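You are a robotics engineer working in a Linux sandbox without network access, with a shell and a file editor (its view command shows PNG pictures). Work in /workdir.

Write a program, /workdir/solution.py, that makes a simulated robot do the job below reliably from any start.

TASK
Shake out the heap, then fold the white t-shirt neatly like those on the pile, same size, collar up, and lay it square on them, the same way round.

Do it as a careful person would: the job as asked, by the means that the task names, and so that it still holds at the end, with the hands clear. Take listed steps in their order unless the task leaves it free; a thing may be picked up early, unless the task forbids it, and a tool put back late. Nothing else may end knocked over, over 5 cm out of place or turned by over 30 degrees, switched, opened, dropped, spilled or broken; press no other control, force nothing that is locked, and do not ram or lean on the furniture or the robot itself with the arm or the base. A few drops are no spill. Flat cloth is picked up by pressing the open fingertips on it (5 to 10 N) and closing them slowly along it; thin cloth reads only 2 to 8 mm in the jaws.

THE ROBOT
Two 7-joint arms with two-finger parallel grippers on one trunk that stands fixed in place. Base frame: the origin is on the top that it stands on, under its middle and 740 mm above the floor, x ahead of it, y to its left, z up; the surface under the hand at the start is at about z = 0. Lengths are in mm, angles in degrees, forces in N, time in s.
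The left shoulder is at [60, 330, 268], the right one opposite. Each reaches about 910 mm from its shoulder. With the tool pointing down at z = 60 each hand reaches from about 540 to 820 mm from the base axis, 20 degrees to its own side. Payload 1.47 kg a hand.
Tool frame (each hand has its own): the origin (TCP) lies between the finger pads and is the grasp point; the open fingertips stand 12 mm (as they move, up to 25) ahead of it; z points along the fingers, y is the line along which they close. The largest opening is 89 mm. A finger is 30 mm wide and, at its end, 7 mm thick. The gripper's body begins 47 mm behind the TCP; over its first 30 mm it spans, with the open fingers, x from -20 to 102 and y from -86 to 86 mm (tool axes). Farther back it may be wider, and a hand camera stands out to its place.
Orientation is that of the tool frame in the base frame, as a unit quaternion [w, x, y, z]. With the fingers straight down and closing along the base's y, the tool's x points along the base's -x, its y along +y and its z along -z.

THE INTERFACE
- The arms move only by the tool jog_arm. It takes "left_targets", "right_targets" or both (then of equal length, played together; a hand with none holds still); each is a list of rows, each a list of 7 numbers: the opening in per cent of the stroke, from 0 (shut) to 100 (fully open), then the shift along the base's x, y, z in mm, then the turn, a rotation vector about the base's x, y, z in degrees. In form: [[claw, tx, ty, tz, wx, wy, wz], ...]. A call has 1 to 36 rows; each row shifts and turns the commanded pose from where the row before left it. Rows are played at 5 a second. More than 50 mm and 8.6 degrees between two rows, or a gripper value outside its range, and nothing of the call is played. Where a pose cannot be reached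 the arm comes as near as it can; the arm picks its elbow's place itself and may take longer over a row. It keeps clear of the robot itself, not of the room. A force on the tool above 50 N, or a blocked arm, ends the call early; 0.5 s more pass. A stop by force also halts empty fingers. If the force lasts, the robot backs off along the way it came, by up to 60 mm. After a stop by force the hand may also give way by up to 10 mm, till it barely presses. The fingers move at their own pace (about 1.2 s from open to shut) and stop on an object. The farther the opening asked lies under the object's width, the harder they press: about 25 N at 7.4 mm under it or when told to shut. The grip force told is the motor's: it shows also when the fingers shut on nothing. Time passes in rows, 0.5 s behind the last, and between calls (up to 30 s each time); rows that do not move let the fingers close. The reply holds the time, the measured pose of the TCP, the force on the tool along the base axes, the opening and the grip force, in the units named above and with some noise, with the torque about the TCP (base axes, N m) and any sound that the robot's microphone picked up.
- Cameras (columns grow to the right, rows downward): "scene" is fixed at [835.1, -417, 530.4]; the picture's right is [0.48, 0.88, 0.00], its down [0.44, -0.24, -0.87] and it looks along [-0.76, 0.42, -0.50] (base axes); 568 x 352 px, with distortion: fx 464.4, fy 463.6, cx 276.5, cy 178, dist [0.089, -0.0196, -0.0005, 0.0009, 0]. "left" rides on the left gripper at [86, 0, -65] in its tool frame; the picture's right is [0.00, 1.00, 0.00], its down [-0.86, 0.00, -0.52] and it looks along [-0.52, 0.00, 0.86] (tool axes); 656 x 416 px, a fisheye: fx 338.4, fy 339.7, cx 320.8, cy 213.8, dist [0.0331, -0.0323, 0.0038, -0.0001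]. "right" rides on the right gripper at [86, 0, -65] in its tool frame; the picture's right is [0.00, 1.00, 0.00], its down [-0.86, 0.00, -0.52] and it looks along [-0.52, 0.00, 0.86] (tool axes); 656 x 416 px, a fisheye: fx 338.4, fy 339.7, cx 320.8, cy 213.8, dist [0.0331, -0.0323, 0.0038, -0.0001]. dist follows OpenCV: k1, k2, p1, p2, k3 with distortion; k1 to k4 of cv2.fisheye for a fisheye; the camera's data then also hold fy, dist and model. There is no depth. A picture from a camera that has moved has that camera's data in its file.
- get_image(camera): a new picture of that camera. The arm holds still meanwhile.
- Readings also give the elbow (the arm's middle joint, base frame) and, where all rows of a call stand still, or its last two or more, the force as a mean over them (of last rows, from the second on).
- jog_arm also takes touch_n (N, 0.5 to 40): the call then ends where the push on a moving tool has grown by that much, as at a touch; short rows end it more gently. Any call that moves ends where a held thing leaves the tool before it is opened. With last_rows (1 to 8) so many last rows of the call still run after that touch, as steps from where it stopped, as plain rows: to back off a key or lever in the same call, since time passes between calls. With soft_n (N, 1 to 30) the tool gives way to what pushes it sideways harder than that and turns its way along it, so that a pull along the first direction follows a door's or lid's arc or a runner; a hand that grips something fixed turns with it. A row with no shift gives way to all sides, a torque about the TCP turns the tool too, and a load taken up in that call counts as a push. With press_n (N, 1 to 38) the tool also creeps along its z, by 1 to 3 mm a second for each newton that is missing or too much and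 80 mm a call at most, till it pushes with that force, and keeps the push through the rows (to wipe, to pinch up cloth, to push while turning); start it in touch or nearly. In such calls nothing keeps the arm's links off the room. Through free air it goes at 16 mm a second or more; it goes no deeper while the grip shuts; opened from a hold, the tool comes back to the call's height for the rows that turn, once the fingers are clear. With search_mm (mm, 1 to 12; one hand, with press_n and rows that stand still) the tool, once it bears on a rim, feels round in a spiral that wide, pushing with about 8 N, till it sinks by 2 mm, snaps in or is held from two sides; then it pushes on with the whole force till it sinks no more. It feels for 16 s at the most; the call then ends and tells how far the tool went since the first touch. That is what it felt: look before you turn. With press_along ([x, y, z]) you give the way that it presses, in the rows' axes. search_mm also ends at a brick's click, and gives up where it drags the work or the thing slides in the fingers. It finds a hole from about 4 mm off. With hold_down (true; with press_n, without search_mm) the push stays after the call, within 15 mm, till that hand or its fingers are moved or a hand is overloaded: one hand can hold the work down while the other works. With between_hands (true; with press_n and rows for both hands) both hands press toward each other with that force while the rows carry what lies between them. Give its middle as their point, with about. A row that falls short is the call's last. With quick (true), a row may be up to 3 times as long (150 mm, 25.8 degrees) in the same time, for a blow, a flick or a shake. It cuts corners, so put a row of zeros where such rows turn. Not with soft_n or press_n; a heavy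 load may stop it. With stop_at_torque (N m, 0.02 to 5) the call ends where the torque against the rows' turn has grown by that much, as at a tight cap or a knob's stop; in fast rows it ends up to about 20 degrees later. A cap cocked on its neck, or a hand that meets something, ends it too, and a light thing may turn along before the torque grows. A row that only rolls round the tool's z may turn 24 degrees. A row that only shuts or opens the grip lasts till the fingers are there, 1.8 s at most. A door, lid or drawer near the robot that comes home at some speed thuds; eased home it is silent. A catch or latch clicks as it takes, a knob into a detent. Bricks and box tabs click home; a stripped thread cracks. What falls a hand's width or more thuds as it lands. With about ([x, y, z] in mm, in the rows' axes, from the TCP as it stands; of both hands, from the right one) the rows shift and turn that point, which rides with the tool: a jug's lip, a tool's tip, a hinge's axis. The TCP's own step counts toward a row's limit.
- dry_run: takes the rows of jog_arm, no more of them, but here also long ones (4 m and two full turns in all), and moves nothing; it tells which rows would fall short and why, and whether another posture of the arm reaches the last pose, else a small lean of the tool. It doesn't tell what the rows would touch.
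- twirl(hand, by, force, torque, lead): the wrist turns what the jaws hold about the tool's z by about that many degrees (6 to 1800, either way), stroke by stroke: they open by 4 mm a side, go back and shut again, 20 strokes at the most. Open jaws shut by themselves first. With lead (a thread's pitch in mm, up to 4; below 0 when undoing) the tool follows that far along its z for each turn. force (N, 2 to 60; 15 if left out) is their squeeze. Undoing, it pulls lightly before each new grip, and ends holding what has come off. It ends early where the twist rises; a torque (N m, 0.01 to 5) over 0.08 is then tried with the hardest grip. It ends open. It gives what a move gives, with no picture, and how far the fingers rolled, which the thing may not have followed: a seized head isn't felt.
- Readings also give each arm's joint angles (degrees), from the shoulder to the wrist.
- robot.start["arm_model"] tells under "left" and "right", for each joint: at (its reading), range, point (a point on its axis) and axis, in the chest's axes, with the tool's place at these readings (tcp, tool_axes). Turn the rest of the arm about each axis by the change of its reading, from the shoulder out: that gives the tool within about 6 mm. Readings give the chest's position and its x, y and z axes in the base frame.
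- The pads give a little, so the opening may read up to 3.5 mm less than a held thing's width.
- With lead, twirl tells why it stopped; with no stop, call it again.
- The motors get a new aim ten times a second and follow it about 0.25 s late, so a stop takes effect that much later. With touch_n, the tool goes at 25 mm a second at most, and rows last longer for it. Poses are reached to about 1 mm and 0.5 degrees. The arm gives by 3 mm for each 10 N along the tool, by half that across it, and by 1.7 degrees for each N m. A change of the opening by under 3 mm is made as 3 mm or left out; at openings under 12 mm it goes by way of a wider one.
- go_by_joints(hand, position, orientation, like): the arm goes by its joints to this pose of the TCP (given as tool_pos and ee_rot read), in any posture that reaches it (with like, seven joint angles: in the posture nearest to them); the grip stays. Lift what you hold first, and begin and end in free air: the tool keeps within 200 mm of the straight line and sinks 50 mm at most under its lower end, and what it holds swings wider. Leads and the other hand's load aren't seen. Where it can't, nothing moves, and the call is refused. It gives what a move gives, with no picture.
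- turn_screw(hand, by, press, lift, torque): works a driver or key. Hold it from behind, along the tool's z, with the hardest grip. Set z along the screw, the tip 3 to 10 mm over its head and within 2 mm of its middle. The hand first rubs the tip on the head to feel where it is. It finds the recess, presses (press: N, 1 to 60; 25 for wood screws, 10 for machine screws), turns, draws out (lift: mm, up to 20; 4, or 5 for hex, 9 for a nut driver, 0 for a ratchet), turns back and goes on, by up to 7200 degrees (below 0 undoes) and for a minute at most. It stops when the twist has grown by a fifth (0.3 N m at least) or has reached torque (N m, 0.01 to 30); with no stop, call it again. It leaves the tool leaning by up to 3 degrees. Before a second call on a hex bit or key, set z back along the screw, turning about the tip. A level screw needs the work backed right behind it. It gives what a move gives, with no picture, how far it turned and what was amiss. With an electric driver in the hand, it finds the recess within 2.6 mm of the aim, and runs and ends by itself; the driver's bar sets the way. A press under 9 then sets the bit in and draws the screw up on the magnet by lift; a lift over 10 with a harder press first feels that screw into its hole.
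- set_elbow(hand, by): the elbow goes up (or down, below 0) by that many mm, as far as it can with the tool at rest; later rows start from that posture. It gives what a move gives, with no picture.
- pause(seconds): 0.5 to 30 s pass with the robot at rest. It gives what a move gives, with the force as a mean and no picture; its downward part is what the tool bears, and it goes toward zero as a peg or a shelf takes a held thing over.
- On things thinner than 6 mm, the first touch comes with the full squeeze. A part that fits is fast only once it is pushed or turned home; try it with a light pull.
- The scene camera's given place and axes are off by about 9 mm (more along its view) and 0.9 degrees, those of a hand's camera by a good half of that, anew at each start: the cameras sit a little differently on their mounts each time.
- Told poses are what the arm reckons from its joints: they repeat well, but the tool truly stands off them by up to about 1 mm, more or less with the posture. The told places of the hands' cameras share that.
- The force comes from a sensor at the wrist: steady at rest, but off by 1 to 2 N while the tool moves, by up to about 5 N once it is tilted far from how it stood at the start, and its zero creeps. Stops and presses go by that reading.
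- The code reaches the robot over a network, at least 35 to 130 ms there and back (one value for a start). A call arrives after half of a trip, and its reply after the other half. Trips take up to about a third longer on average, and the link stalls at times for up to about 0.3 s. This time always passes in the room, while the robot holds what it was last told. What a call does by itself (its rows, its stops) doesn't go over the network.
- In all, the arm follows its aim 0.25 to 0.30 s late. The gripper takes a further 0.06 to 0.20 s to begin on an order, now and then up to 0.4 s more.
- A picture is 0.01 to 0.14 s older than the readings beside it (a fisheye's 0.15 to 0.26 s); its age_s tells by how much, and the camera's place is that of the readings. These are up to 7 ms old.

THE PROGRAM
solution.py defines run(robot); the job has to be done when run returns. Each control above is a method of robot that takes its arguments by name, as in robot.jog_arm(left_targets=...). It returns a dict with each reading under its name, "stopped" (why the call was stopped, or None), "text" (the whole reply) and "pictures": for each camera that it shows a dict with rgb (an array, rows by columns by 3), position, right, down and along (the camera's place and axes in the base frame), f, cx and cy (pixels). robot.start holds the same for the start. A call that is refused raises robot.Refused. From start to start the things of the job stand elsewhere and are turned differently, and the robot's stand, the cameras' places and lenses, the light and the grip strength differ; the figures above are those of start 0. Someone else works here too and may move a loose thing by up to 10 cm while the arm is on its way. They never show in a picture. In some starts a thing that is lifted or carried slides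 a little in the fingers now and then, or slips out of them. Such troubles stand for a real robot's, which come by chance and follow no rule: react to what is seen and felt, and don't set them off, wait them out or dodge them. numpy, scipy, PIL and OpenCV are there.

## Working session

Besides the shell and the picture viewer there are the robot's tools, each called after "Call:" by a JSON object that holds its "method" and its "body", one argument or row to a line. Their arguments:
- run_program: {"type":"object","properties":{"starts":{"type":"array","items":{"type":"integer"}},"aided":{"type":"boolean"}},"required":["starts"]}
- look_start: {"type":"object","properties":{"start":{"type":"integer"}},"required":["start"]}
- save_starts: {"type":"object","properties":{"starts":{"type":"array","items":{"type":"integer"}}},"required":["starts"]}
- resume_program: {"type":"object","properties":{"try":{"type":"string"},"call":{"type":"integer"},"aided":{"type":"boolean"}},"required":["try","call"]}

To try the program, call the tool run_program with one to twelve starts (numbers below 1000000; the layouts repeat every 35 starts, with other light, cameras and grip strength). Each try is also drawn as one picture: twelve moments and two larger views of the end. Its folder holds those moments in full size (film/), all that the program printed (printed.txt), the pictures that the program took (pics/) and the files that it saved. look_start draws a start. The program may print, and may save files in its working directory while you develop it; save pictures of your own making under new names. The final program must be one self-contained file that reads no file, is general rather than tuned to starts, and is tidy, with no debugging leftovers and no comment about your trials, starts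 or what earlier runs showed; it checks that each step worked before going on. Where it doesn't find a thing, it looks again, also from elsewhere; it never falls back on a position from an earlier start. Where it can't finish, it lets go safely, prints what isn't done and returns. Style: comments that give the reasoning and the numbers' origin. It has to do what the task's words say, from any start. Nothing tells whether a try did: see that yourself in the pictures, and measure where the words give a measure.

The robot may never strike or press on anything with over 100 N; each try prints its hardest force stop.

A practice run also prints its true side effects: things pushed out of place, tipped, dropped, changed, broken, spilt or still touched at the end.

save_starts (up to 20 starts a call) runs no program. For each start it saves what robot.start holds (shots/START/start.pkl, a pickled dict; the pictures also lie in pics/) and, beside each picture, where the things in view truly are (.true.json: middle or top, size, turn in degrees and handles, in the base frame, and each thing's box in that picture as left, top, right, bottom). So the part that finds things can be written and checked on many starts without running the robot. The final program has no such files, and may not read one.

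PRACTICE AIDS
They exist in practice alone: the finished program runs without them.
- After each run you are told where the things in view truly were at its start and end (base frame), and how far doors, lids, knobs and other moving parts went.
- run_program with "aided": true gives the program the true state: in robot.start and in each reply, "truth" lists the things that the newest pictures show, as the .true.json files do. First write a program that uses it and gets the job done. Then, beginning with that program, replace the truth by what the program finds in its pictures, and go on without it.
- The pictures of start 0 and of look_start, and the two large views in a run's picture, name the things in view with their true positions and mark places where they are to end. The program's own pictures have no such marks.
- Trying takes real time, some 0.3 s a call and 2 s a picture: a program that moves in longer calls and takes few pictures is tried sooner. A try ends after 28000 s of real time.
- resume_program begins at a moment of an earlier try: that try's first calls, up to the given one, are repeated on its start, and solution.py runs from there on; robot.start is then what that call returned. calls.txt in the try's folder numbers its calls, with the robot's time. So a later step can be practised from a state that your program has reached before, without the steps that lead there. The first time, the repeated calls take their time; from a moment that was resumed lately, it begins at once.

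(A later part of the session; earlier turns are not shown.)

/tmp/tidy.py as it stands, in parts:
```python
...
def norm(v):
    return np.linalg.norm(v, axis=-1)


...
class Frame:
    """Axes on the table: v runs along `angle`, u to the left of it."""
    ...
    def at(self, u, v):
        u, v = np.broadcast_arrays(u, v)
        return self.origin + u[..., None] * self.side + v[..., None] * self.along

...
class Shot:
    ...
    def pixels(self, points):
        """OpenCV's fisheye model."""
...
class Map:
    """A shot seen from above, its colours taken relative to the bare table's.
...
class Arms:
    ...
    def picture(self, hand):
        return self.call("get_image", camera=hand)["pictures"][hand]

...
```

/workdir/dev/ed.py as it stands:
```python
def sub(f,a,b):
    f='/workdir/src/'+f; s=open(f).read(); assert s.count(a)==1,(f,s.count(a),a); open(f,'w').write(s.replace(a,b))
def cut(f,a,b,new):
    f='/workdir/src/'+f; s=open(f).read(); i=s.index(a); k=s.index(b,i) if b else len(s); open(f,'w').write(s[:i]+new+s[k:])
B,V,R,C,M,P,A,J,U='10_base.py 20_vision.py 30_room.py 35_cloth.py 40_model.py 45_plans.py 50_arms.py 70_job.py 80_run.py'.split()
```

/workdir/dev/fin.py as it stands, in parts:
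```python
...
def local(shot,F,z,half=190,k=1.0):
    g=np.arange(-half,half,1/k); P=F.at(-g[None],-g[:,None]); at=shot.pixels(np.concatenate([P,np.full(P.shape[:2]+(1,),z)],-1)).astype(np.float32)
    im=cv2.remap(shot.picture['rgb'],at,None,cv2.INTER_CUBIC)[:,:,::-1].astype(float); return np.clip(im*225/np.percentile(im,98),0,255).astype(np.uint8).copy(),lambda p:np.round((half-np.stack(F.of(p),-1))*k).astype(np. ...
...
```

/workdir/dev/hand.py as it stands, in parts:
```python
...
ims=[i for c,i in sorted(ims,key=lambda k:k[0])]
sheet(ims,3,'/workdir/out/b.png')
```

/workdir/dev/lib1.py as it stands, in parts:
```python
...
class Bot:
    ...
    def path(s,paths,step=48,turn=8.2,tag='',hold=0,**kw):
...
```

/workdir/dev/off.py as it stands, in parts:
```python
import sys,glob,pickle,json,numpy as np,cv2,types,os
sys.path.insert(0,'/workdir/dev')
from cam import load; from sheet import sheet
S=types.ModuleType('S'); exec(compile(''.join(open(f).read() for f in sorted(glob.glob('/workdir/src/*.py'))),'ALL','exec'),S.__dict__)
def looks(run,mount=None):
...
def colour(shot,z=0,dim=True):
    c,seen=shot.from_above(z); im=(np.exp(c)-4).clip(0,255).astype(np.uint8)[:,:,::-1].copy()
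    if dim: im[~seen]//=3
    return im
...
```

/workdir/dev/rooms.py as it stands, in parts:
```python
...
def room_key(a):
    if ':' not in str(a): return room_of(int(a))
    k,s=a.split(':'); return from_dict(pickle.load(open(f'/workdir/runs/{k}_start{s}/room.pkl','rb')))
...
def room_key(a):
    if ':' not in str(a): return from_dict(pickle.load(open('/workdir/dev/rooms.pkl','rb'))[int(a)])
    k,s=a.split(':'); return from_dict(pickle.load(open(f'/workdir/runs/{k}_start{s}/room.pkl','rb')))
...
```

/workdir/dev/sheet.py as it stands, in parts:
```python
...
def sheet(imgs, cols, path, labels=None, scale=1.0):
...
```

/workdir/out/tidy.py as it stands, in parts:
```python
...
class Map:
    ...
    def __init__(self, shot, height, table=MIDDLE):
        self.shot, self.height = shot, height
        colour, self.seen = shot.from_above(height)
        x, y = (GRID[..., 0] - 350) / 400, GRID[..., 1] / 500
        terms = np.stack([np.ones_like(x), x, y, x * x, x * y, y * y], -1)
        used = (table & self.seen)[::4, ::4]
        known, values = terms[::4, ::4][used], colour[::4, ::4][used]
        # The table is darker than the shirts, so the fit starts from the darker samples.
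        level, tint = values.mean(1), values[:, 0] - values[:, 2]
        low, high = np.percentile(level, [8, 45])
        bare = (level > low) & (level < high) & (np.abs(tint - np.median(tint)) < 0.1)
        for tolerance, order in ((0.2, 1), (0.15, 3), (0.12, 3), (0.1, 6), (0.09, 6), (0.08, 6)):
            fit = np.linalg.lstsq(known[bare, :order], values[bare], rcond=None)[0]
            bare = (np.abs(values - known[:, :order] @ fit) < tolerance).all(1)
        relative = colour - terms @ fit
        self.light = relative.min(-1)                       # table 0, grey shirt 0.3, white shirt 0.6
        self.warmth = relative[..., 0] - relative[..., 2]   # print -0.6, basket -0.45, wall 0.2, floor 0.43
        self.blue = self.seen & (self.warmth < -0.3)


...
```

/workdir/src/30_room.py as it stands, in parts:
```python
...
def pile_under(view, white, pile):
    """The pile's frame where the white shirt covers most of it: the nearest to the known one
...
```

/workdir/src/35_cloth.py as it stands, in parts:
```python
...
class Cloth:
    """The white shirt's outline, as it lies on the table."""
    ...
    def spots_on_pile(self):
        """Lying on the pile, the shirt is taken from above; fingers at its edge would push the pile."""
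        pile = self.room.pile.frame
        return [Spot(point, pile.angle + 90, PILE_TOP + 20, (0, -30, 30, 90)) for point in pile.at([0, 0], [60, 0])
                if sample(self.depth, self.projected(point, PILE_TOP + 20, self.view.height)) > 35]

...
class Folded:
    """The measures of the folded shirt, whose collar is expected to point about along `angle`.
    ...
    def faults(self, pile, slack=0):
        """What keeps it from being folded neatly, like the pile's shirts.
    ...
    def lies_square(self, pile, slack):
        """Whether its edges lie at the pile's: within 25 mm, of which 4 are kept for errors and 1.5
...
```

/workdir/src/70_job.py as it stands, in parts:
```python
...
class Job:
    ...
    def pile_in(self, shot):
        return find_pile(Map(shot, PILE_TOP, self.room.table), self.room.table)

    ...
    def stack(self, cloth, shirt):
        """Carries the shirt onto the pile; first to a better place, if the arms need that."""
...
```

```bash
cd /workdir; export OMP_NUM_THREADS=1 OPENBLAS_NUM_THREADS=1; python3 - <<'EOF'
import sys; sys.path.insert(0,'/workdir/dev')
from ed import *
sub(V,'''        self.light = relative.min(-1)                       # table 0, grey shirt 0.3, white shirt 0.6
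''','''        # Where a colour is burnt out (246 of 255), the least exposed one still tells how light a thing is.
        burnt, dimmest = colour.max(-1) > np.log(246 + 4), values.mean(0).argmin()
        self.light = np.where(burnt, relative[..., dimmest], relative.min(-1))      # table 0, grey 0.3, white 0.6
''')
sub(V,'self.blue = self.seen & (self.warmth < -0.3)','self.blue = self.seen & ~burnt & (self.warmth < -0.3)')
EOF
cat > /tmp/t.py <<'EOF'
import sys,time; sys.path.insert(0,'/workdir/dev')
from rooms import *
R=room_key('069:223'); L=looks('/workdir/runs/069_start223')
j=S.Job.__new__(S.Job); j.room=R; S.say=lambda *a:print('   ',*[np.round(x,1) if not isinstance(x,str) else x for x in a])
for l in L[-42:-27]:
    sh=l['shot']; v=S.Map(sh,6,R.table); m=(S.norm(S.GRID-[510,-455])<70)&v.seen
    p=j.pile_in(sh)
    try: c=S.Cloth(v,R); r=(len(c.points)*S.CELL**2,len(c.hidden),len(c.ink),len(c.spots_on_pile()))
    except S.Trouble as e: r=str(e)
    print(l['n'],np.percentile(v.light[m],[10,50,90]).round(2) if m.any() else None,p and (p.frame.origin.round(),round(p.width),round(p.length),round(p.light,2)),r)
    if l['n'] in (191,206):
        f=S.Folded(S.Cloth(S.Map(sh,16,R.table),R),95); print(f.faults(R.pile,6))
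    if l['n']==227:
        u,c=(S.Cloth(S.Map(sh,40+k,R.table),R,True) for k in (0,14)); print(S.pile_under(u.view,u.mask,R.pile) is R.pile.frame); f=S.Folded(c,R.pile.frame.angle); print(f.faults(R.pile),f.lies_square(R.pile,.5))
EOF
cat > /tmp/u.py <<'EOF'
import sys; sys.path.insert(0,'/workdir/dev')
from off import *; from fin import local
ims=[]
for s in [244,216,223,214,211,227,240]:
    L=[l for l in looks(f'/workdir/runs/069_start{s}') if l['cam']!='scene']
    G=[l['truth']['grey'] for l in L]; print(s,'grey',[ (l['n'],g['centre'][:2],g['yaw']) for l,g,h in zip(L,G,[None]+G) if h is None or np.abs(np.subtract(g['centre'],h['centre'])).max()>3])
    l=L[-1] if s!=223 else [l for l in L if l['n']==227][0]; G=l['truth']['grey']; F=S.Frame(G['centre'][:2],G['yaw']+90)
    im,to=local(l['shot'],F,56,160,1.2)
    cv2.polylines(im,[to(F.at(np.array([-1,1,1,-1])*107.5,np.array([-1,-1,1,1])*122))],True,(0,0,255),1); cv2.putText(im,str(s),(2,14),0,.5,(0,255,255),1); ims.append(im)
sheet(ims,4,'/workdir/out/b.png')
EOF
(timeout 100 python3 /tmp/t.py > /tmp/a.txt 2>&1 & timeout 100 python3 /tmp/u.py > /tmp/b.txt 2>&1; wait); cat /tmp/a.txt /tmp/b.txt | cut -c1-220; for s in 244 216 214 211 227 240 233; do echo "== $s"; grep -E 'p67|  off|Trouble:|Slipped:|surveyed|pile was|out of reach' runs/069_start$s/log.txt | grep -v TROUBLE | grep -v 'raise ' | cut -c1-230; done
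```

```text
191 [-0.03  0.25  0.27] (array([ 504., -461.]), 201, 225, np.float64(0.26)) (45700.0, 0, 308, 0)
      folded [ 414.1 -163.5] 95.9 196.0 228.0 ends [120. 112.] ink 302 [  2.9 -24.9] widths [[178. 186. 188. 192. 196. 201. 200. 201. 196.]]
      p67 199.0 231.0 box [201.9 244. ] out [ 1.6  1.3 11.6  1.5] fill 0.9 rough 19.2
[]
193 [-0.39  0.26  0.29] (array([ 503., -459.]), 201, 223, np.float64(0.27)) (41520.0, 270, 387, 0)
206 [-0.04  0.24  0.27] (array([ 504., -461.]), 201, 224, np.float64(0.26)) (43888.0, 0, 311, 0)
      folded [ 412.7 -152.2] 94.9 195.0 222.0 ends [107. 107.] ink 295 [  4.2 -21.1] widths [[178. 184. 188. 194. 196. 197. 197. 194. 184.]]
      p67 196.0 224.0 box [199.4 235.8] out [1.4 2.  9.8 2. ] fill 0.9 rough 10.3
[]
208 [-0.39  0.26  0.31] (array([ 503., -459.]), 201, 223, np.float64(0.3)) (40692.0, 285, 396, 0)
227 [-0.16  0.52  0.56] (array([ 509., -455.]), 204, 225, np.float64(0.53)) (47100.0, 0, 0, 1)
      under 0
True
      folded [ 508.8 -455.8] 186.5 200.0 221.0 ends [116. 108.] ink 333 [  3.3 -16.2] widths [[187. 189. 200. 202. 203. 194. 189. 184. 174.]]
      p67 200.0 226.8 box [203.6 239.7] out [2.3 1.4 7.2 5.7] fill 0.9 rough 13.1
      off [[ -9.5   2.5 -13.   -4. ]
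 [-10.8   2.1  -5.5  -0.7]] turn 5.3 [-4.3 -3.6] 2.0
[] True
231 [0.12 0.49 0.51] (array([ 521., -476.]), 192, 218, np.float64(0.5)) (44112.0, 0, 0, 1)
233 [0.04 0.49 0.51] (array([ 518., -469.]), 196, 217, np.float64(0.5)) (44216.0, 0, 0, 1)
245 [0.14 0.49 0.52] (array([ 523., -476.]), 192, 216, np.float64(0.51)) (43920.0, 0, 0, 1)
247 [0.04 0.38 0.41] (array([ 513., -469.]), 210, 225, np.float64(0.39)) (15124.0, 0, 0, 0)
260 [0.13 0.5  0.53] (array([ 522., -476.]), 193, 218, np.float64(0.53)) (43976.0, 0, 0, 1)
262 [0.01 0.39 0.41] (array([ 516., -463.]), 210, 223, np.float64(0.39)) (15672.0, 0, 0, 0)
264 [-0.68 -0.37  0.16] None the white shirt is not to be seen
268 [0.13 0.5  0.53] None (43900.0, 0, 0, 1)
270 [0.02 0.49 0.51] (array([ 517., -468.]), 193, 220, np.float64(0.49)) (44144.0, 0, 0, 1)
272 [-0.74 -0.41 -0.01] None the white shirt is not to be seen
244 grey [(3, [467.0, -385.0], 100.0)]
216 grey [(3, [330.0, 410.0], -139.0), (193, [304.0, 418.0], -134.0), (211, [282.0, 423.0], -131.0)]
223 grey [(3, [503.0, -459.0], 92.0)]
214 grey [(3, [367.0, -596.0], 96.0)]
211 grey [(3, [398.0, -379.0], 90.0)]
227 grey [(3, [474.0, -506.0], 92.0)]
240 grey [(3, [333.0, 437.0], -135.0), (93, [323.0, 438.0], -134.0)]
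== 244
surveyed [469,-386] 189.85 202.0 224.0 err [2,-1] -0.15 walls [(-179, 122), (180, 136)]
<run_path>.Trouble: the sides are not folded in evenly
  p67 215.0 228.8 box [223,238] out [3,5,8,1] fill 0.9 rough 5.13
  p67 222.8 230.0 box [227,237] out [3,2,5,1] fill 0.93 rough 8.18
  off [13,5,0,-6,12,6,2,-3] turn -3.69 [6,2] -3.68
== 216
surveyed [327,405] -48.82 199.0 222.0 err [-3,-5] 0.18 walls [(-45, 522), (180, 320)]
<run_path>.Trouble: an arm would touch something
  p67 204.0 227.0 box [208,234] out [2,3,6,1] fill 0.92 rough 22.0
  p67 204.8 231.0 box [208,237] out [2,1,4,2] fill 0.94 rough 15.91
  off [-3,4,-12,10,0,4,-9,15] turn -4.49 [-4,-10] -6.52
  p67 205.0 231.8 box [210,242] out [3,2,7,3] fill 0.9 rough 16.77
  off [-7,6,-12,8,-8,7,-14,8] turn 2.32 [-5,-11] -2.86
== 214
surveyed [368,-591] 184.73 200.0 223.0 err [1,5] -1.27 walls [(180, 225), (180, 236)]
  p67 197.0 244.0 box [202,251] out [2,3,5,2] fill 0.92 rough 26.33
  p67 200.0 234.0 box [210,248] out [4,6,13,2] fill 0.87 rough 28.71
  off [-13,8,17,-15,-12,11,21,-16] turn 0.47 [-12,14] -0.82
<run_path>.Trouble: it does not lie square on the pile
  p67 187.0 235.0 box [190,244] out [2,1,7,2] fill 0.92 rough 18.95
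  p67 192.8 224.0 box [201,232] out [2,7,7,1] fill 0.9 rough 12.22
  off [-18,2,4,-14,-18,9,3,-15] turn 1.94 [-9,7] 0.82
== 211
surveyed [399,-378] 179.93 203.0 223.0 err [1,1] -0.07 walls [(-180, 173), (180, 184)]
  p67 201.8 235.0 box [210,239] out [4,5,3,2] fill 0.9 rough 37.59
  p67 204.6 233.0 box [208,240] out [3,1,6,0] fill 0.93 rough 9.48
  off [6,-8,1,-2,6,-11,0,-3] turn 0.77 [7,-1] 1.64
== 227
surveyed [476,-511] 182.05 203.0 225.0 err [2,-5] 0.05 walls [(-179, 129), (180, 144)]
132 [1114] t=308 _cut<let_go L[102,-145,33,151,-1,6] w30.7 F[0,0,0] e59 R[373,-313,39,331,0,0] w31.7 F[0,0,0] e1  left hand out of reach, approached as far as the arm can: row 2 (row 2: the arm 
174 [1456] t=405 _cut<let_go L[106,-136,32,151,-1,6] w30.7 F[0,0,0] e57 R[380,-300,31,151,0,0] w31.4 F[0,0,0] e1  left hand out of reach, approached as far as the arm can: row 1 (row 1: the arm 
175 [1459] t=406 _cut<rise L[106,-135,76,151,-1,6] w30.7 F[0,0,0] e47 R[380,-301,97,151,0,0] w31.4 F[0,0,0] e7  left hand out of reach, approached as far as the arm can: row 2 (row 2: the arm 
<run_path>.Trouble: a move ended early (out of reach)
177 [1462] t=409 _cut<rise L[105,-136,76,151,-1,6] w44.9 F[0,0,0] e47 R[380,-301,127,151,0,0] w44.6 F[0,0,0] e9  left hand out of reach, approached as far as the arm can: row 1 (row 1: the arm 
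  p67 216.0 242.8 box [226,257] out [3,7,9,5] fill 0.86 rough 18.28
  p67 224.8 232.0 box [231,243] out [2,4,10,1] fill 0.89 rough 13.98
  off [14,2,10,-18,12,5,14,-18] turn -1.5 [7,13] 0.0
== 240
surveyed [333,434] -45.76 200.0 224.0 err [0,-3] -0.76 walls [(-45, 524), (180, 320)]
<run_path>.Trouble: the sides are not folded in evenly
  p67 186.0 238.8 box [192,251] out [3,3,11,1] fill 0.89 rough 24.89
  p67 186.0 221.8 box [191,242] out [2,3,18,2] fill 0.88 rough 21.53
  p67 190.8 237.0 box [193,244] out [2,0,4,4] fill 0.91 rough 19.81
  off [-8,-11,8,-8,-8,-12,6,-7] turn -1.18 [1,7] 2.86
== 233
surveyed [488,-551] 174.34 200.0 224.0 err [0,2] -0.66 walls [(-180, 128), (180, 138)]
64 [591] t=158 _cut<let_go L[107,-137,32,150,0,6] w30.7 F[0,0,0] e35 R[379,-303,34,150,0,0] w30.7 F[0,0,0] e1  left hand out of reach, approached as far as the arm can: row 1 (row 1: the arm 
65 [595] t=159 _cut<rise L[106,-138,73,150,0,6] w30.7 F[0,0,0] e29 R[379,-304,98,150,0,0] w30.7 F[0,0,0] e3  left hand out of reach, approached as far as the arm can: row 2 (row 2: the arm 
<run_path>.Trouble: a move ended early (out of reach)
67 [597] t=161 _cut<rise L[106,-137,79,150,0,6] w43.9 F[0,0,0] e28 R[380,-303,128,150,0,0] w44.9 F[0,0,-1] e0  left hand out of reach, approached as far as the arm can: row 1 (row 1: the arm 
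  p67 210.0 243.4 box [220,256] out [7,3,9,3] fill 0.88 rough 23.22
  p67 215.0 241.0 box [217,245] out [0,2,4,0] fill 0.94 rough 20.94
  off [2,8,18,-14,7,6,24,-14] turn 4.78 [-3,15] 4.49
<run_path>.Trouble: it does not lie square on the pile
276 [2300] t=605 _cut<let_go L[103,-142,32,149,0,6] w30.7 F[0,-1,0] e48 R[372,-311,39,149,0,0] w31.7 F[1,0,0] e0  left hand out of reach, approached as far as the arm can: row 2 (row 2: the arm 
277 [2303] t=606 _cut<rise L[104,-142,68,149,0,6] w30.7 F[0,-1,0] e41 R[373,-312,100,149,0,0] w31.7 F[1,0,0] e1  left hand out of reach, approached as far as the arm can: row 2 (row 2: the arm 
<run_path>.Trouble: a move ended early (out of reach)
279 [2305] t=608 _cut<rise L[104,-142,68,149,0,6] w44.9 F[0,-1,0] e41 R[373,-311,130,149,0,0] w44.4 F[1,0,0] e12  left hand out of reach, approached as far as the arm can: row 1 (row 1: the arm 
<run_path>.Trouble: the sides are not folded in evenly
380 [2917] t=817 _cut<let_go L[101,-143,31,148,-1,6] w31.7 F[0,0,-1] e45 R[374,-313,41,148,0,0] w31.7 F[1,0,0] e0  left hand out of reach, approached as far as the arm can: row 2 (row 2: the arm 
381 [2920] t=818 _cut<rise L[102,-142,66,149,-1,6] w31.7 F[0,-1,-1] e39 R[373,-313,100,148,0,0] w31.7 F[0,0,-1] e1  left hand out of reach, approached as far as the arm can: row 2 (row 2: the arm 
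<run_path>.Trouble: a move ended early (out of reach)
383 [2922] t=820 _cut<rise L[102,-142,66,149,-1,6] w44.4 F[0,-1,-1] e39 R[373,-313,130,148,0,0] w44.4 F[1,0,0] e1  left hand out of reach, approached as far as the arm can: row 1 (row 1: the arm 
  p67 208.0 240.0 box [212,258] out [2,2,15,3] fill 0.91 rough 27.95
  p67 218.8 227.6 box [224,245] out [2,3,14,4] fill 0.89 rough 16.09
  off [-13,28,20,-20,-11,27,18,-17] turn 5.85 [-21,16] 2.45
  p67 221.8 222.8 box [230,233] out [2,6,6,4] fill 0.88 rough 16.53
  off [-2,18,24,-40,2,17,26,-38] turn 5.22 [-11,30] 2.05
<run_path>.Trouble: it does not lie square on the pile
576 [4204] t=1216 _cut<let_go L[103,-145,32,150,-1,6] w31.2 F[0,-1,0] e38 R[371,-312,39,150,0,0] w31.7 F[1,1,0] e1  left hand out of reach, approached as far as the arm can: row 2 (row 2: the arm 
```

View /workdir/out/b.png

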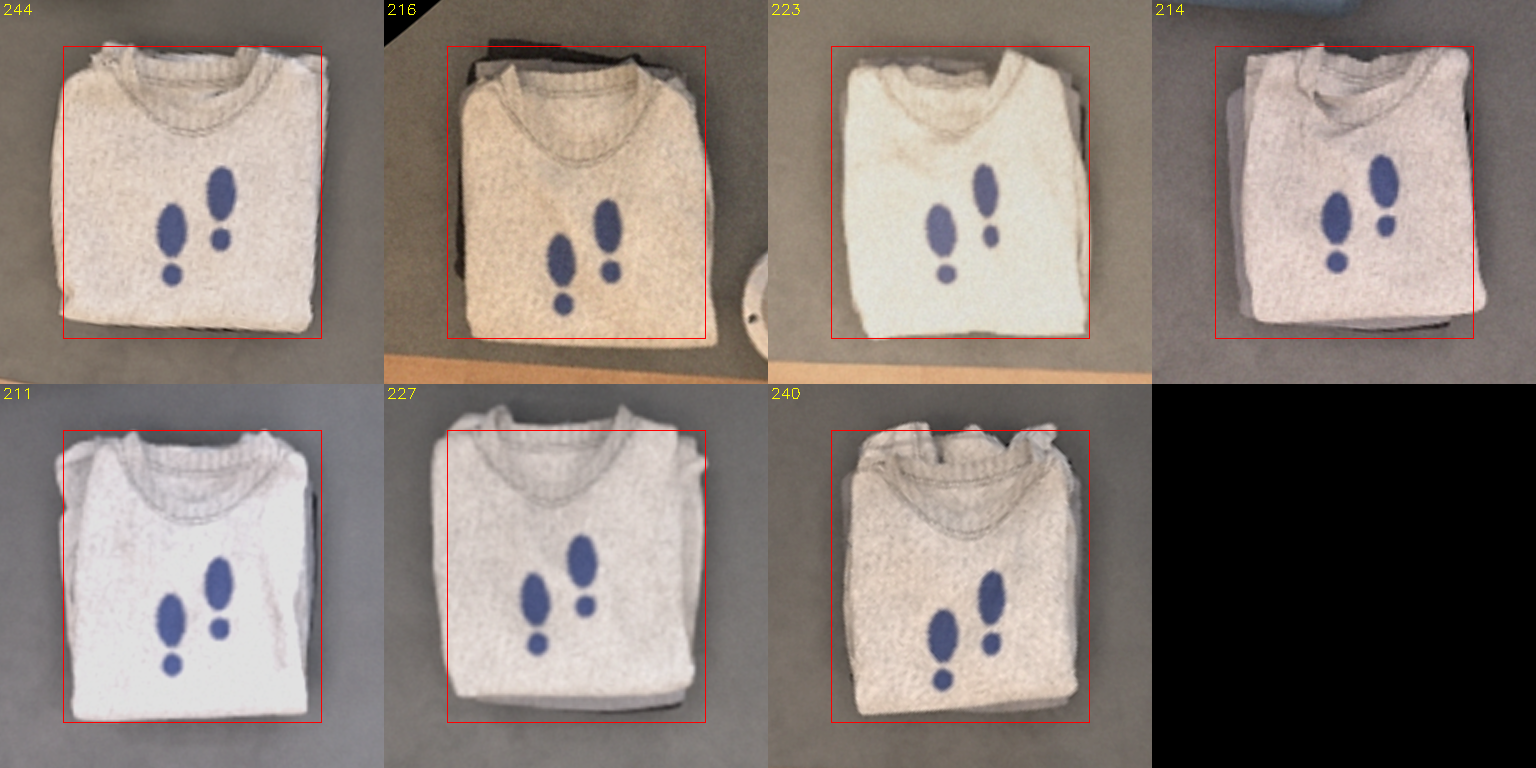

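```bash
cd /workdir; export OMP_NUM_THREADS=1 OPENBLAS_NUM_THREADS=1; echo 216; awk '/^17[0-9] /{f=1} f{print} /^213 /{exit}' runs/069_start216/log.txt | cut -c1-150 | grep -vE 'go_by_joints|^\s+(File|return|raise|faults|shirt|self|\^)' | head -70; echo 233; awk '/^5[0-9] /{f=1} f{print} /^68 /{exit}' runs/069_start233/log.txt | cut -c1-130 | grep -vE '^\s+(File|return|raise|faults|shirt|self|\^)'; head -c 600 runs/069_start233/calls.txt; grep -rn 'out of reach' runs/069_start233/calls.txt | head -3 | cut -c1-600; ls runs/069_start233; cat > /tmp/t.py <<'EOF'
import sys,time; sys.path.insert(0,'/workdir/dev')
from rooms import *
for l in looks('/workdir/runs/069_start223')[-42:-27]:
    sh=l['shot']; P=np.stack(np.meshgrid(np.arange(440,590,10.),[-525,-510,-400,-385]),-1)
    px=sh.pixels(np.concatenate([P,np.full(P.shape[:2]+(1,),55)],-1)).reshape(-1,2).round().astype(int); rgb=sh.picture['rgb']
    px=px[(px[:,0]>=0)&(px[:,0]<rgb.shape[1])&(px[:,1]>=0)&(px[:,1]<rgb.shape[0])]
    if len(px): print(l['n'],np.median(rgb[px[:,1],px[:,0]],0),np.percentile(rgb,99.7,axis=(0,1)))
EOF
python3 /tmp/t.py
```

```text
216
170 [1735] t=460 _cut<hold_eye L[300,0,630,180,29,-5] w88.8 F[0,1,0] e1 R[323,-146,520,215,4,3] w31.7 F[0,0,0] e2 
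171 t=460 pic left own [544,78,12] [326,272,47] [121,216,9] [395,-234,4] neck [198,-46,2] top 49.0
state 0.84 ['draw', 'spread', 'spread', 'spread', 'hem', 'spread']
  tips 522.79
lay to [288,236] 140.0
  pinch -74.27 ('l', [320, 252, 92, 85, 0, 0]) ('r', [396, -222, 42, 243, 0, 0])
174 [1760] t=479 _cut<pinch L[319,251,180,85,0,0] w43.6 F[0,0,0] e1 R[397,-222,130,243,11,4] w43.6 F[0,0,0] e2 
175 [1762] t=480 _cut<pinch L[320,252,92,85,0,0] w43.6 F[-1,0,0] e2 R[397,-222,41,243,0,0] w43.6 F[-1,0,0] e1 
176 [1772] t=482 _cut<pinch L[320,252,72,85,0,0] w43.6 F[0,0,0] e2 R[397,-222,27,243,0,0] w43.9 F[-2,-1,7] e1 
177 [1783] t=484 _cut<pinch L[319,253,52,85,0,0] w43.6 F[0,1,0] e2 R[397,-222,27,243,0,0] w43.6 F[-1,0,6] e1 
178 [1794] t=486 _cut<pinch L[319,252,33,85,0,0] w43.6 F[0,0,0] e2 R[397,-222,27,243,0,0] w43.9 F[-2,-1,7] e1 
179 [1811] t=488 _cut<pinch L[320,252,29,85,0,0] w3.3 F[-1,0,6] e2 R[397,-221,28,242,0,0] w4.0 F[-2,1,7] e1 
180 [1837] t=492 _cut<carry L[763,151,427,36,29,-7] w3.3 F[0,0,-1] e4 R[454,-219,426,194,58,16] w3.6 F[0,0,0] e27 
181 [1843] t=493 _cut<carry L[773,163,428,36,35,-9] w3.3 F[-1,0,0] e3 R[444,-231,426,194,58,16] w3.6 F[1,1,0] e12 
182 [1848] t=494 _cut<carry L[778,168,427,36,35,-9] w3.3 F[-1,-1,0] e3 R[439,-236,426,194,58,16] w3.6 F[1,1,0] e4 
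183 [1853] t=495 _cut<carry L[781,172,427,36,35,-9] w3.3 F[-1,-2,0] e4 R[436,-241,427,194,58,16] w3.6 F[2,2,0] e3 
  span 540.0
184 [1872] t=497 _cut<shake L[781,172,427,36,35,-9] w3.3 F[-1,-2,-1] e1 R[436,-242,426,193,58,16] w3.6 F[1,2,0] e5 
185 [1895] t=500 _cut<carry L[590,337,199,36,0,0] w3.3 F[-1,-1,0] e7 R[241,-78,199,193,0,0] w3.6 F[0,1,0] e117 
187 [1921] t=504 _cut<carry L[463,444,33,36,-17,-5] w3.3 F[0,-3,5] e19 R[115,30,32,194,0,0] w3.6 F[1,1,2] e7 
188 [1936] t=506 _cut<let_go L[463,444,34,36,-17,-5] w31.4 F[0,0,0] e19 R[114,29,31,194,0,0] w30.7 F[-1,0,0] e7 
189 [1944] t=508 _cut<let_go L[441,461,126,36,-18,-4] w31.4 F[0,0,0] e10 R[92,46,126,193,0,6] w30.7 F[0,0,0] e25 
192 [1952] t=517 _cut<hold_eye L[300,-1,631,180,28,-5] w88.8 F[0,1,0] e1 R[323,-146,520,215,4,3] w30.7 F[0,0,0] e1 
193 t=517 pic left own [482,144,15] [452,462,10] [614,132,1] [119,29,22] neck [367,-9,2] top 35.0
state 0.65 ['draw', 'spread', 'spread', 'spread', 'hem', 'spread', 'spread']
  tips 518.25
lay to [288,236] 140.0
  pinch -55.1 ('l', [606, 143, 42, 183, 0, 0]) ('r', [127, 38, 42, 294, 0, 0])
197 [1997] t=547 _cut<pinch L[606,143,130,183,0,0] w43.9 F[0,0,0] e1 R[127,38,130,294,-1,-6] w43.6 F[0,0,0] e1 
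198 [2000] t=548 _cut<pinch L[606,144,42,184,0,0] w43.9 F[0,0,0] e1 R[126,38,42,294,0,0] w43.6 F[-1,0,1] e2 
199 [2009] t=550 _cut<pinch L[607,143,26,184,0,0] w43.9 F[-2,1,7] e1 R[127,39,27,294,0,0] w43.9 F[0,-1,5] e2 
200 [2026] t=552 _cut<pinch L[608,143,27,184,0,0] w4.0 F[-2,1,8] e1 R[128,40,29,294,0,0] w3.6 F[1,1,7] e3 
201 [2055] t=556 _cut<carry L[766,154,425,221,35,-9] w4.0 F[0,0,-1] e7 R[451,-225,426,332,34,9] w3.6 F[0,0,0] e173 
202 [2061] t=557 _cut<carry L[775,165,426,221,35,-9] w4.0 F[-1,-1,0] e7 R[441,-236,425,332,35,9] w3.6 F[1,1,0] e185 
203 [2066] t=558 _cut<carry L[780,171,424,221,35,-9] w4.0 F[-2,-2,0] e7 R[436,-242,426,332,35,9] w3.6 F[2,3,0] e191 
  span 540.0
204 [2080] t=560 _cut<shake L[781,170,424,221,35,-9] w4.0 F[-2,-2,0] e6 R[436,-241,426,332,35,10] w3.6 F[2,2,0] e186 
205 [2111] t=564 _cut<carry L[461,443,33,221,-11,-4] w4.0 F[-3,-5,4] e22 R[116,30,35,331,-3,-23] w3.6 F[4,3,4] e10 
206 [2123] t=566 _cut<let_go L[461,443,33,221,-12,-4] w31.4 F[0,0,0] e22 R[116,30,35,331,-4,-23] w32.0 F[-1,0,3] e9 
207 [2134] t=568 _cut<let_go L[428,473,127,221,-11,-3] w31.4 F[0,0,0] e12 R[80,56,126,331,-4,-24] w31.7 F[0,0,0] e4 
210 [2139] t=576 _cut<hold_eye L[300,0,630,180,29,-5] w88.4 F[0,1,0] e1 R[322,-146,520,215,4,3] w31.7 F[0,0,0] e2 
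211 t=576 pic left own [389,-99,5] [604,163,14] [452,337,1] [75,35,28] neck [305,141,6] top 45.0
state 0.97 ['draw', 'spread', 'spread', 'spread', 'hem', 'spread', 'spread', 'spread']
hem [495,28] 142.11 face_up None ink 0 2 10
  by hem_laying True turns False
lay to [576,156] 20.0
  pinch 0.3 ('l', [589, 148, 42, 77, 0, 0]) ('r', [403, -87, 42, 232, 0, 0])
233
50 t=96 pic right own [518,-18,2] [530,-338,2] [267,-410,12] [158,55,4] neck [342,-148,13] top 35.0
state 0.99 ['draw', 'spread']
hem [529,-173] 182.56 face_up None ink 136 24 24
  by hem_laying True turns True
lay to [256,-196] 240.0
  pinch -12.13 ('l', [517, -19, 42, 93, 0, 0]) ('r', [532, -328, 42, 93, 0, 0])
51 [465] t=129 _cut<go_by_joints L[380,329,520,180,5,0] w30.7 F[0,0,0] e0 R[532,-328,130,93,0,0] w88.8 F[1,0,0] e1 
52 [467] t=132 _cut<go_by_joints L[517,-19,130,93,0,0] w30.7 F[0,0,0] e2 R[532,-327,130,93,0,0] w88.8 F[0,0,0] e1 
53 [469] t=134 _cut<pinch L[517,-19,130,92,0,0] w43.9 F[0,0,0] e2 R[532,-327,130,93,0,0] w43.7 F[0,0,0] e1 
54 [471] t=135 _cut<pinch L[517,-20,42,93,0,0] w43.9 F[0,0,0] e4 R[532,-328,42,93,0,0] w43.7 F[0,0,-1] e2 
55 [480] t=137 _cut<pinch L[518,-20,26,93,0,0] w44.4 F[-1,1,7] e5 R[533,-328,25,93,0,0] w44.4 F[-1,0,6] e2 
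56 [493] t=138 _cut<pinch L[518,-22,27,93,0,0] w3.1 F[-1,-1,6] e5 R[533,-328,26,93,0,0] w1.9 F[-2,1,7] e2 
57 [523] t=144 _cut<carry L[385,340,534,150,-1,0] w2.9 F[1,0,0] e20 R[653,182,534,149,45,39] w1.9 F[0,0,-3] e19 
58 [529] t=145 _cut<carry L[382,344,535,150,0,0] w2.9 F[0,0,-1] e20 R[656,181,533,149,45,39] w1.9 F[0,0,-2] e20 
  span 320.0
59 [541] t=148 _cut<shake L[380,344,534,150,0,0] w2.9 F[0,0,0] e24 R[656,182,532,150,45,39] w1.9 F[0,0,-3] e22 
60 [550] t=150 _cut<carry L[298,195,399,150,0,0] w2.9 F[1,0,0] e23 R[574,35,401,150,17,13] w1.9 F[1,0,-1] e14 
61 [556] t=151 _cut<go_by_joints L[298,195,399,150,0,0] w2.9 F[0,0,0] e52 R[574,35,400,150,17,13] w1.9 F[0,0,-1] e14 
62 [577] t=155 _cut<carry L[118,-117,31,150,0,6] w2.9 F[1,0,2] e35 R[395,-276,33,150,0,0] w1.9 F[0,0,0] e1 
63 [587] t=157 _cut<let_go L[118,-117,31,150,0,6] w30.7 F[0,0,0] e35 R[394,-277,33,150,0,0] w30.7 F[0,0,0] e0 
64 [591] t=158 _cut<let_go L[107,-137,32,150,0,6] w30.7 F[0,0,0] e35 R[379,-303,34,150,0,0] w30.7 F[0,0,0] e1  left hand out of re
65 [595] t=159 _cut<rise L[106,-138,73,150,0,6] w30.7 F[0,0,0] e29 R[379,-304,98,150,0,0] w30.7 F[0,0,0] e3  left hand out of reac
TROUBLE ), *pose[3:]], self.room)
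    ~~~~~~~~~^^^^^^^^^^^^^^^^^^^^^^^^^^^^^^^^^^^^^^^^^^^^^^^^^^^^^^^^^^^^^^^^^^^^^^^^^^^^^^^^^
                for hand, pose in low.items()}])
    ~~~~~~~~^^^^^^^^^^^^^^^^^^^^
<run_path>.Trouble: a move ended early (out of reach)

66 [596] t=160 _cut<set_down L[106,-137,73,150,0,6] w43.9 F[0,0,0] e29 R[379,-304,98,150,0,0] w44.9 F[0,0,0] e3 
67 [597] t=161 _cut<rise L[106,-137,79,150,0,6] w43.9 F[0,0,0] e28 R[380,-303,128,150,0,0] w44.9 F[0,0,-1] e0  left hand out of re
68 [599] t=164 _cut<go_by_joints L[106,-137,79,150,0,6] w43.9 F[0,0,0] e28 R[300,0,630,180,28,5] w44.9 F[0,0,-2] e1 
1 4.2 s go_by_joints
2 8.4 s go_by_joints
3 8.4 s get_image
4 8.5 s get_image
5 11.7 s go_by_joints
6 14.7 s go_by_joints
7 14.8 s get_image
8 16.2 s go_by_joints
9 16.2 s get_image
10 19.9 s go_by_joints
11 20.0 s get_image
12 21.9 s go_by_joints
13 22.0 s get_image
14 24.4 s go_by_joints
15 24.5 s get_image
16 26.1 s go_by_joints
17 26.1 s get_image
18 27.4 s get_image
19 30.8 s go_by_joints
20 32.9 s go_by_joints
21 34.4 s jog_arm
22 35.4 s jog_arm
23 37.4 s jog_arm
24 39.3 s jog_arm
25 43.3 s jog_arm
26 45.5 s jog_arm
27 50.1 s jog_arm
28 51.5 s jog_arm
29 53.0 s jog_arm
30 55.4 s go_by_jocalls.txt
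film
film.png
log.txt
looks.pkl
pics
printed.txt
room.pkl
solution.py
191 [216.  197.  181.5] [248. 242. 228.]
193 [202.5 185.  169.5] [236. 227. 212.]
206 [232. 212. 195.] [255. 255. 245.]
208 [244. 222. 205.] [255. 255. 253.]
227 [248. 244. 229.] [253. 250. 238.]
231 [255.  255.  249.5] [255. 255. 255.]
233 [255. 255. 253.] [255. 255. 255.]
245 [255. 255. 246.] [255. 255. 255.]
247 [243. 238. 224.] [245. 242. 230.]
260 [255.  251.5 235. ] [255. 255. 246.]
262 [242. 237. 223.] [245. 242. 230.]
268 [255.  252.  237.5] [255. 255. 247.]
270 [255. 255. 254.] [255. 255. 255.]
```

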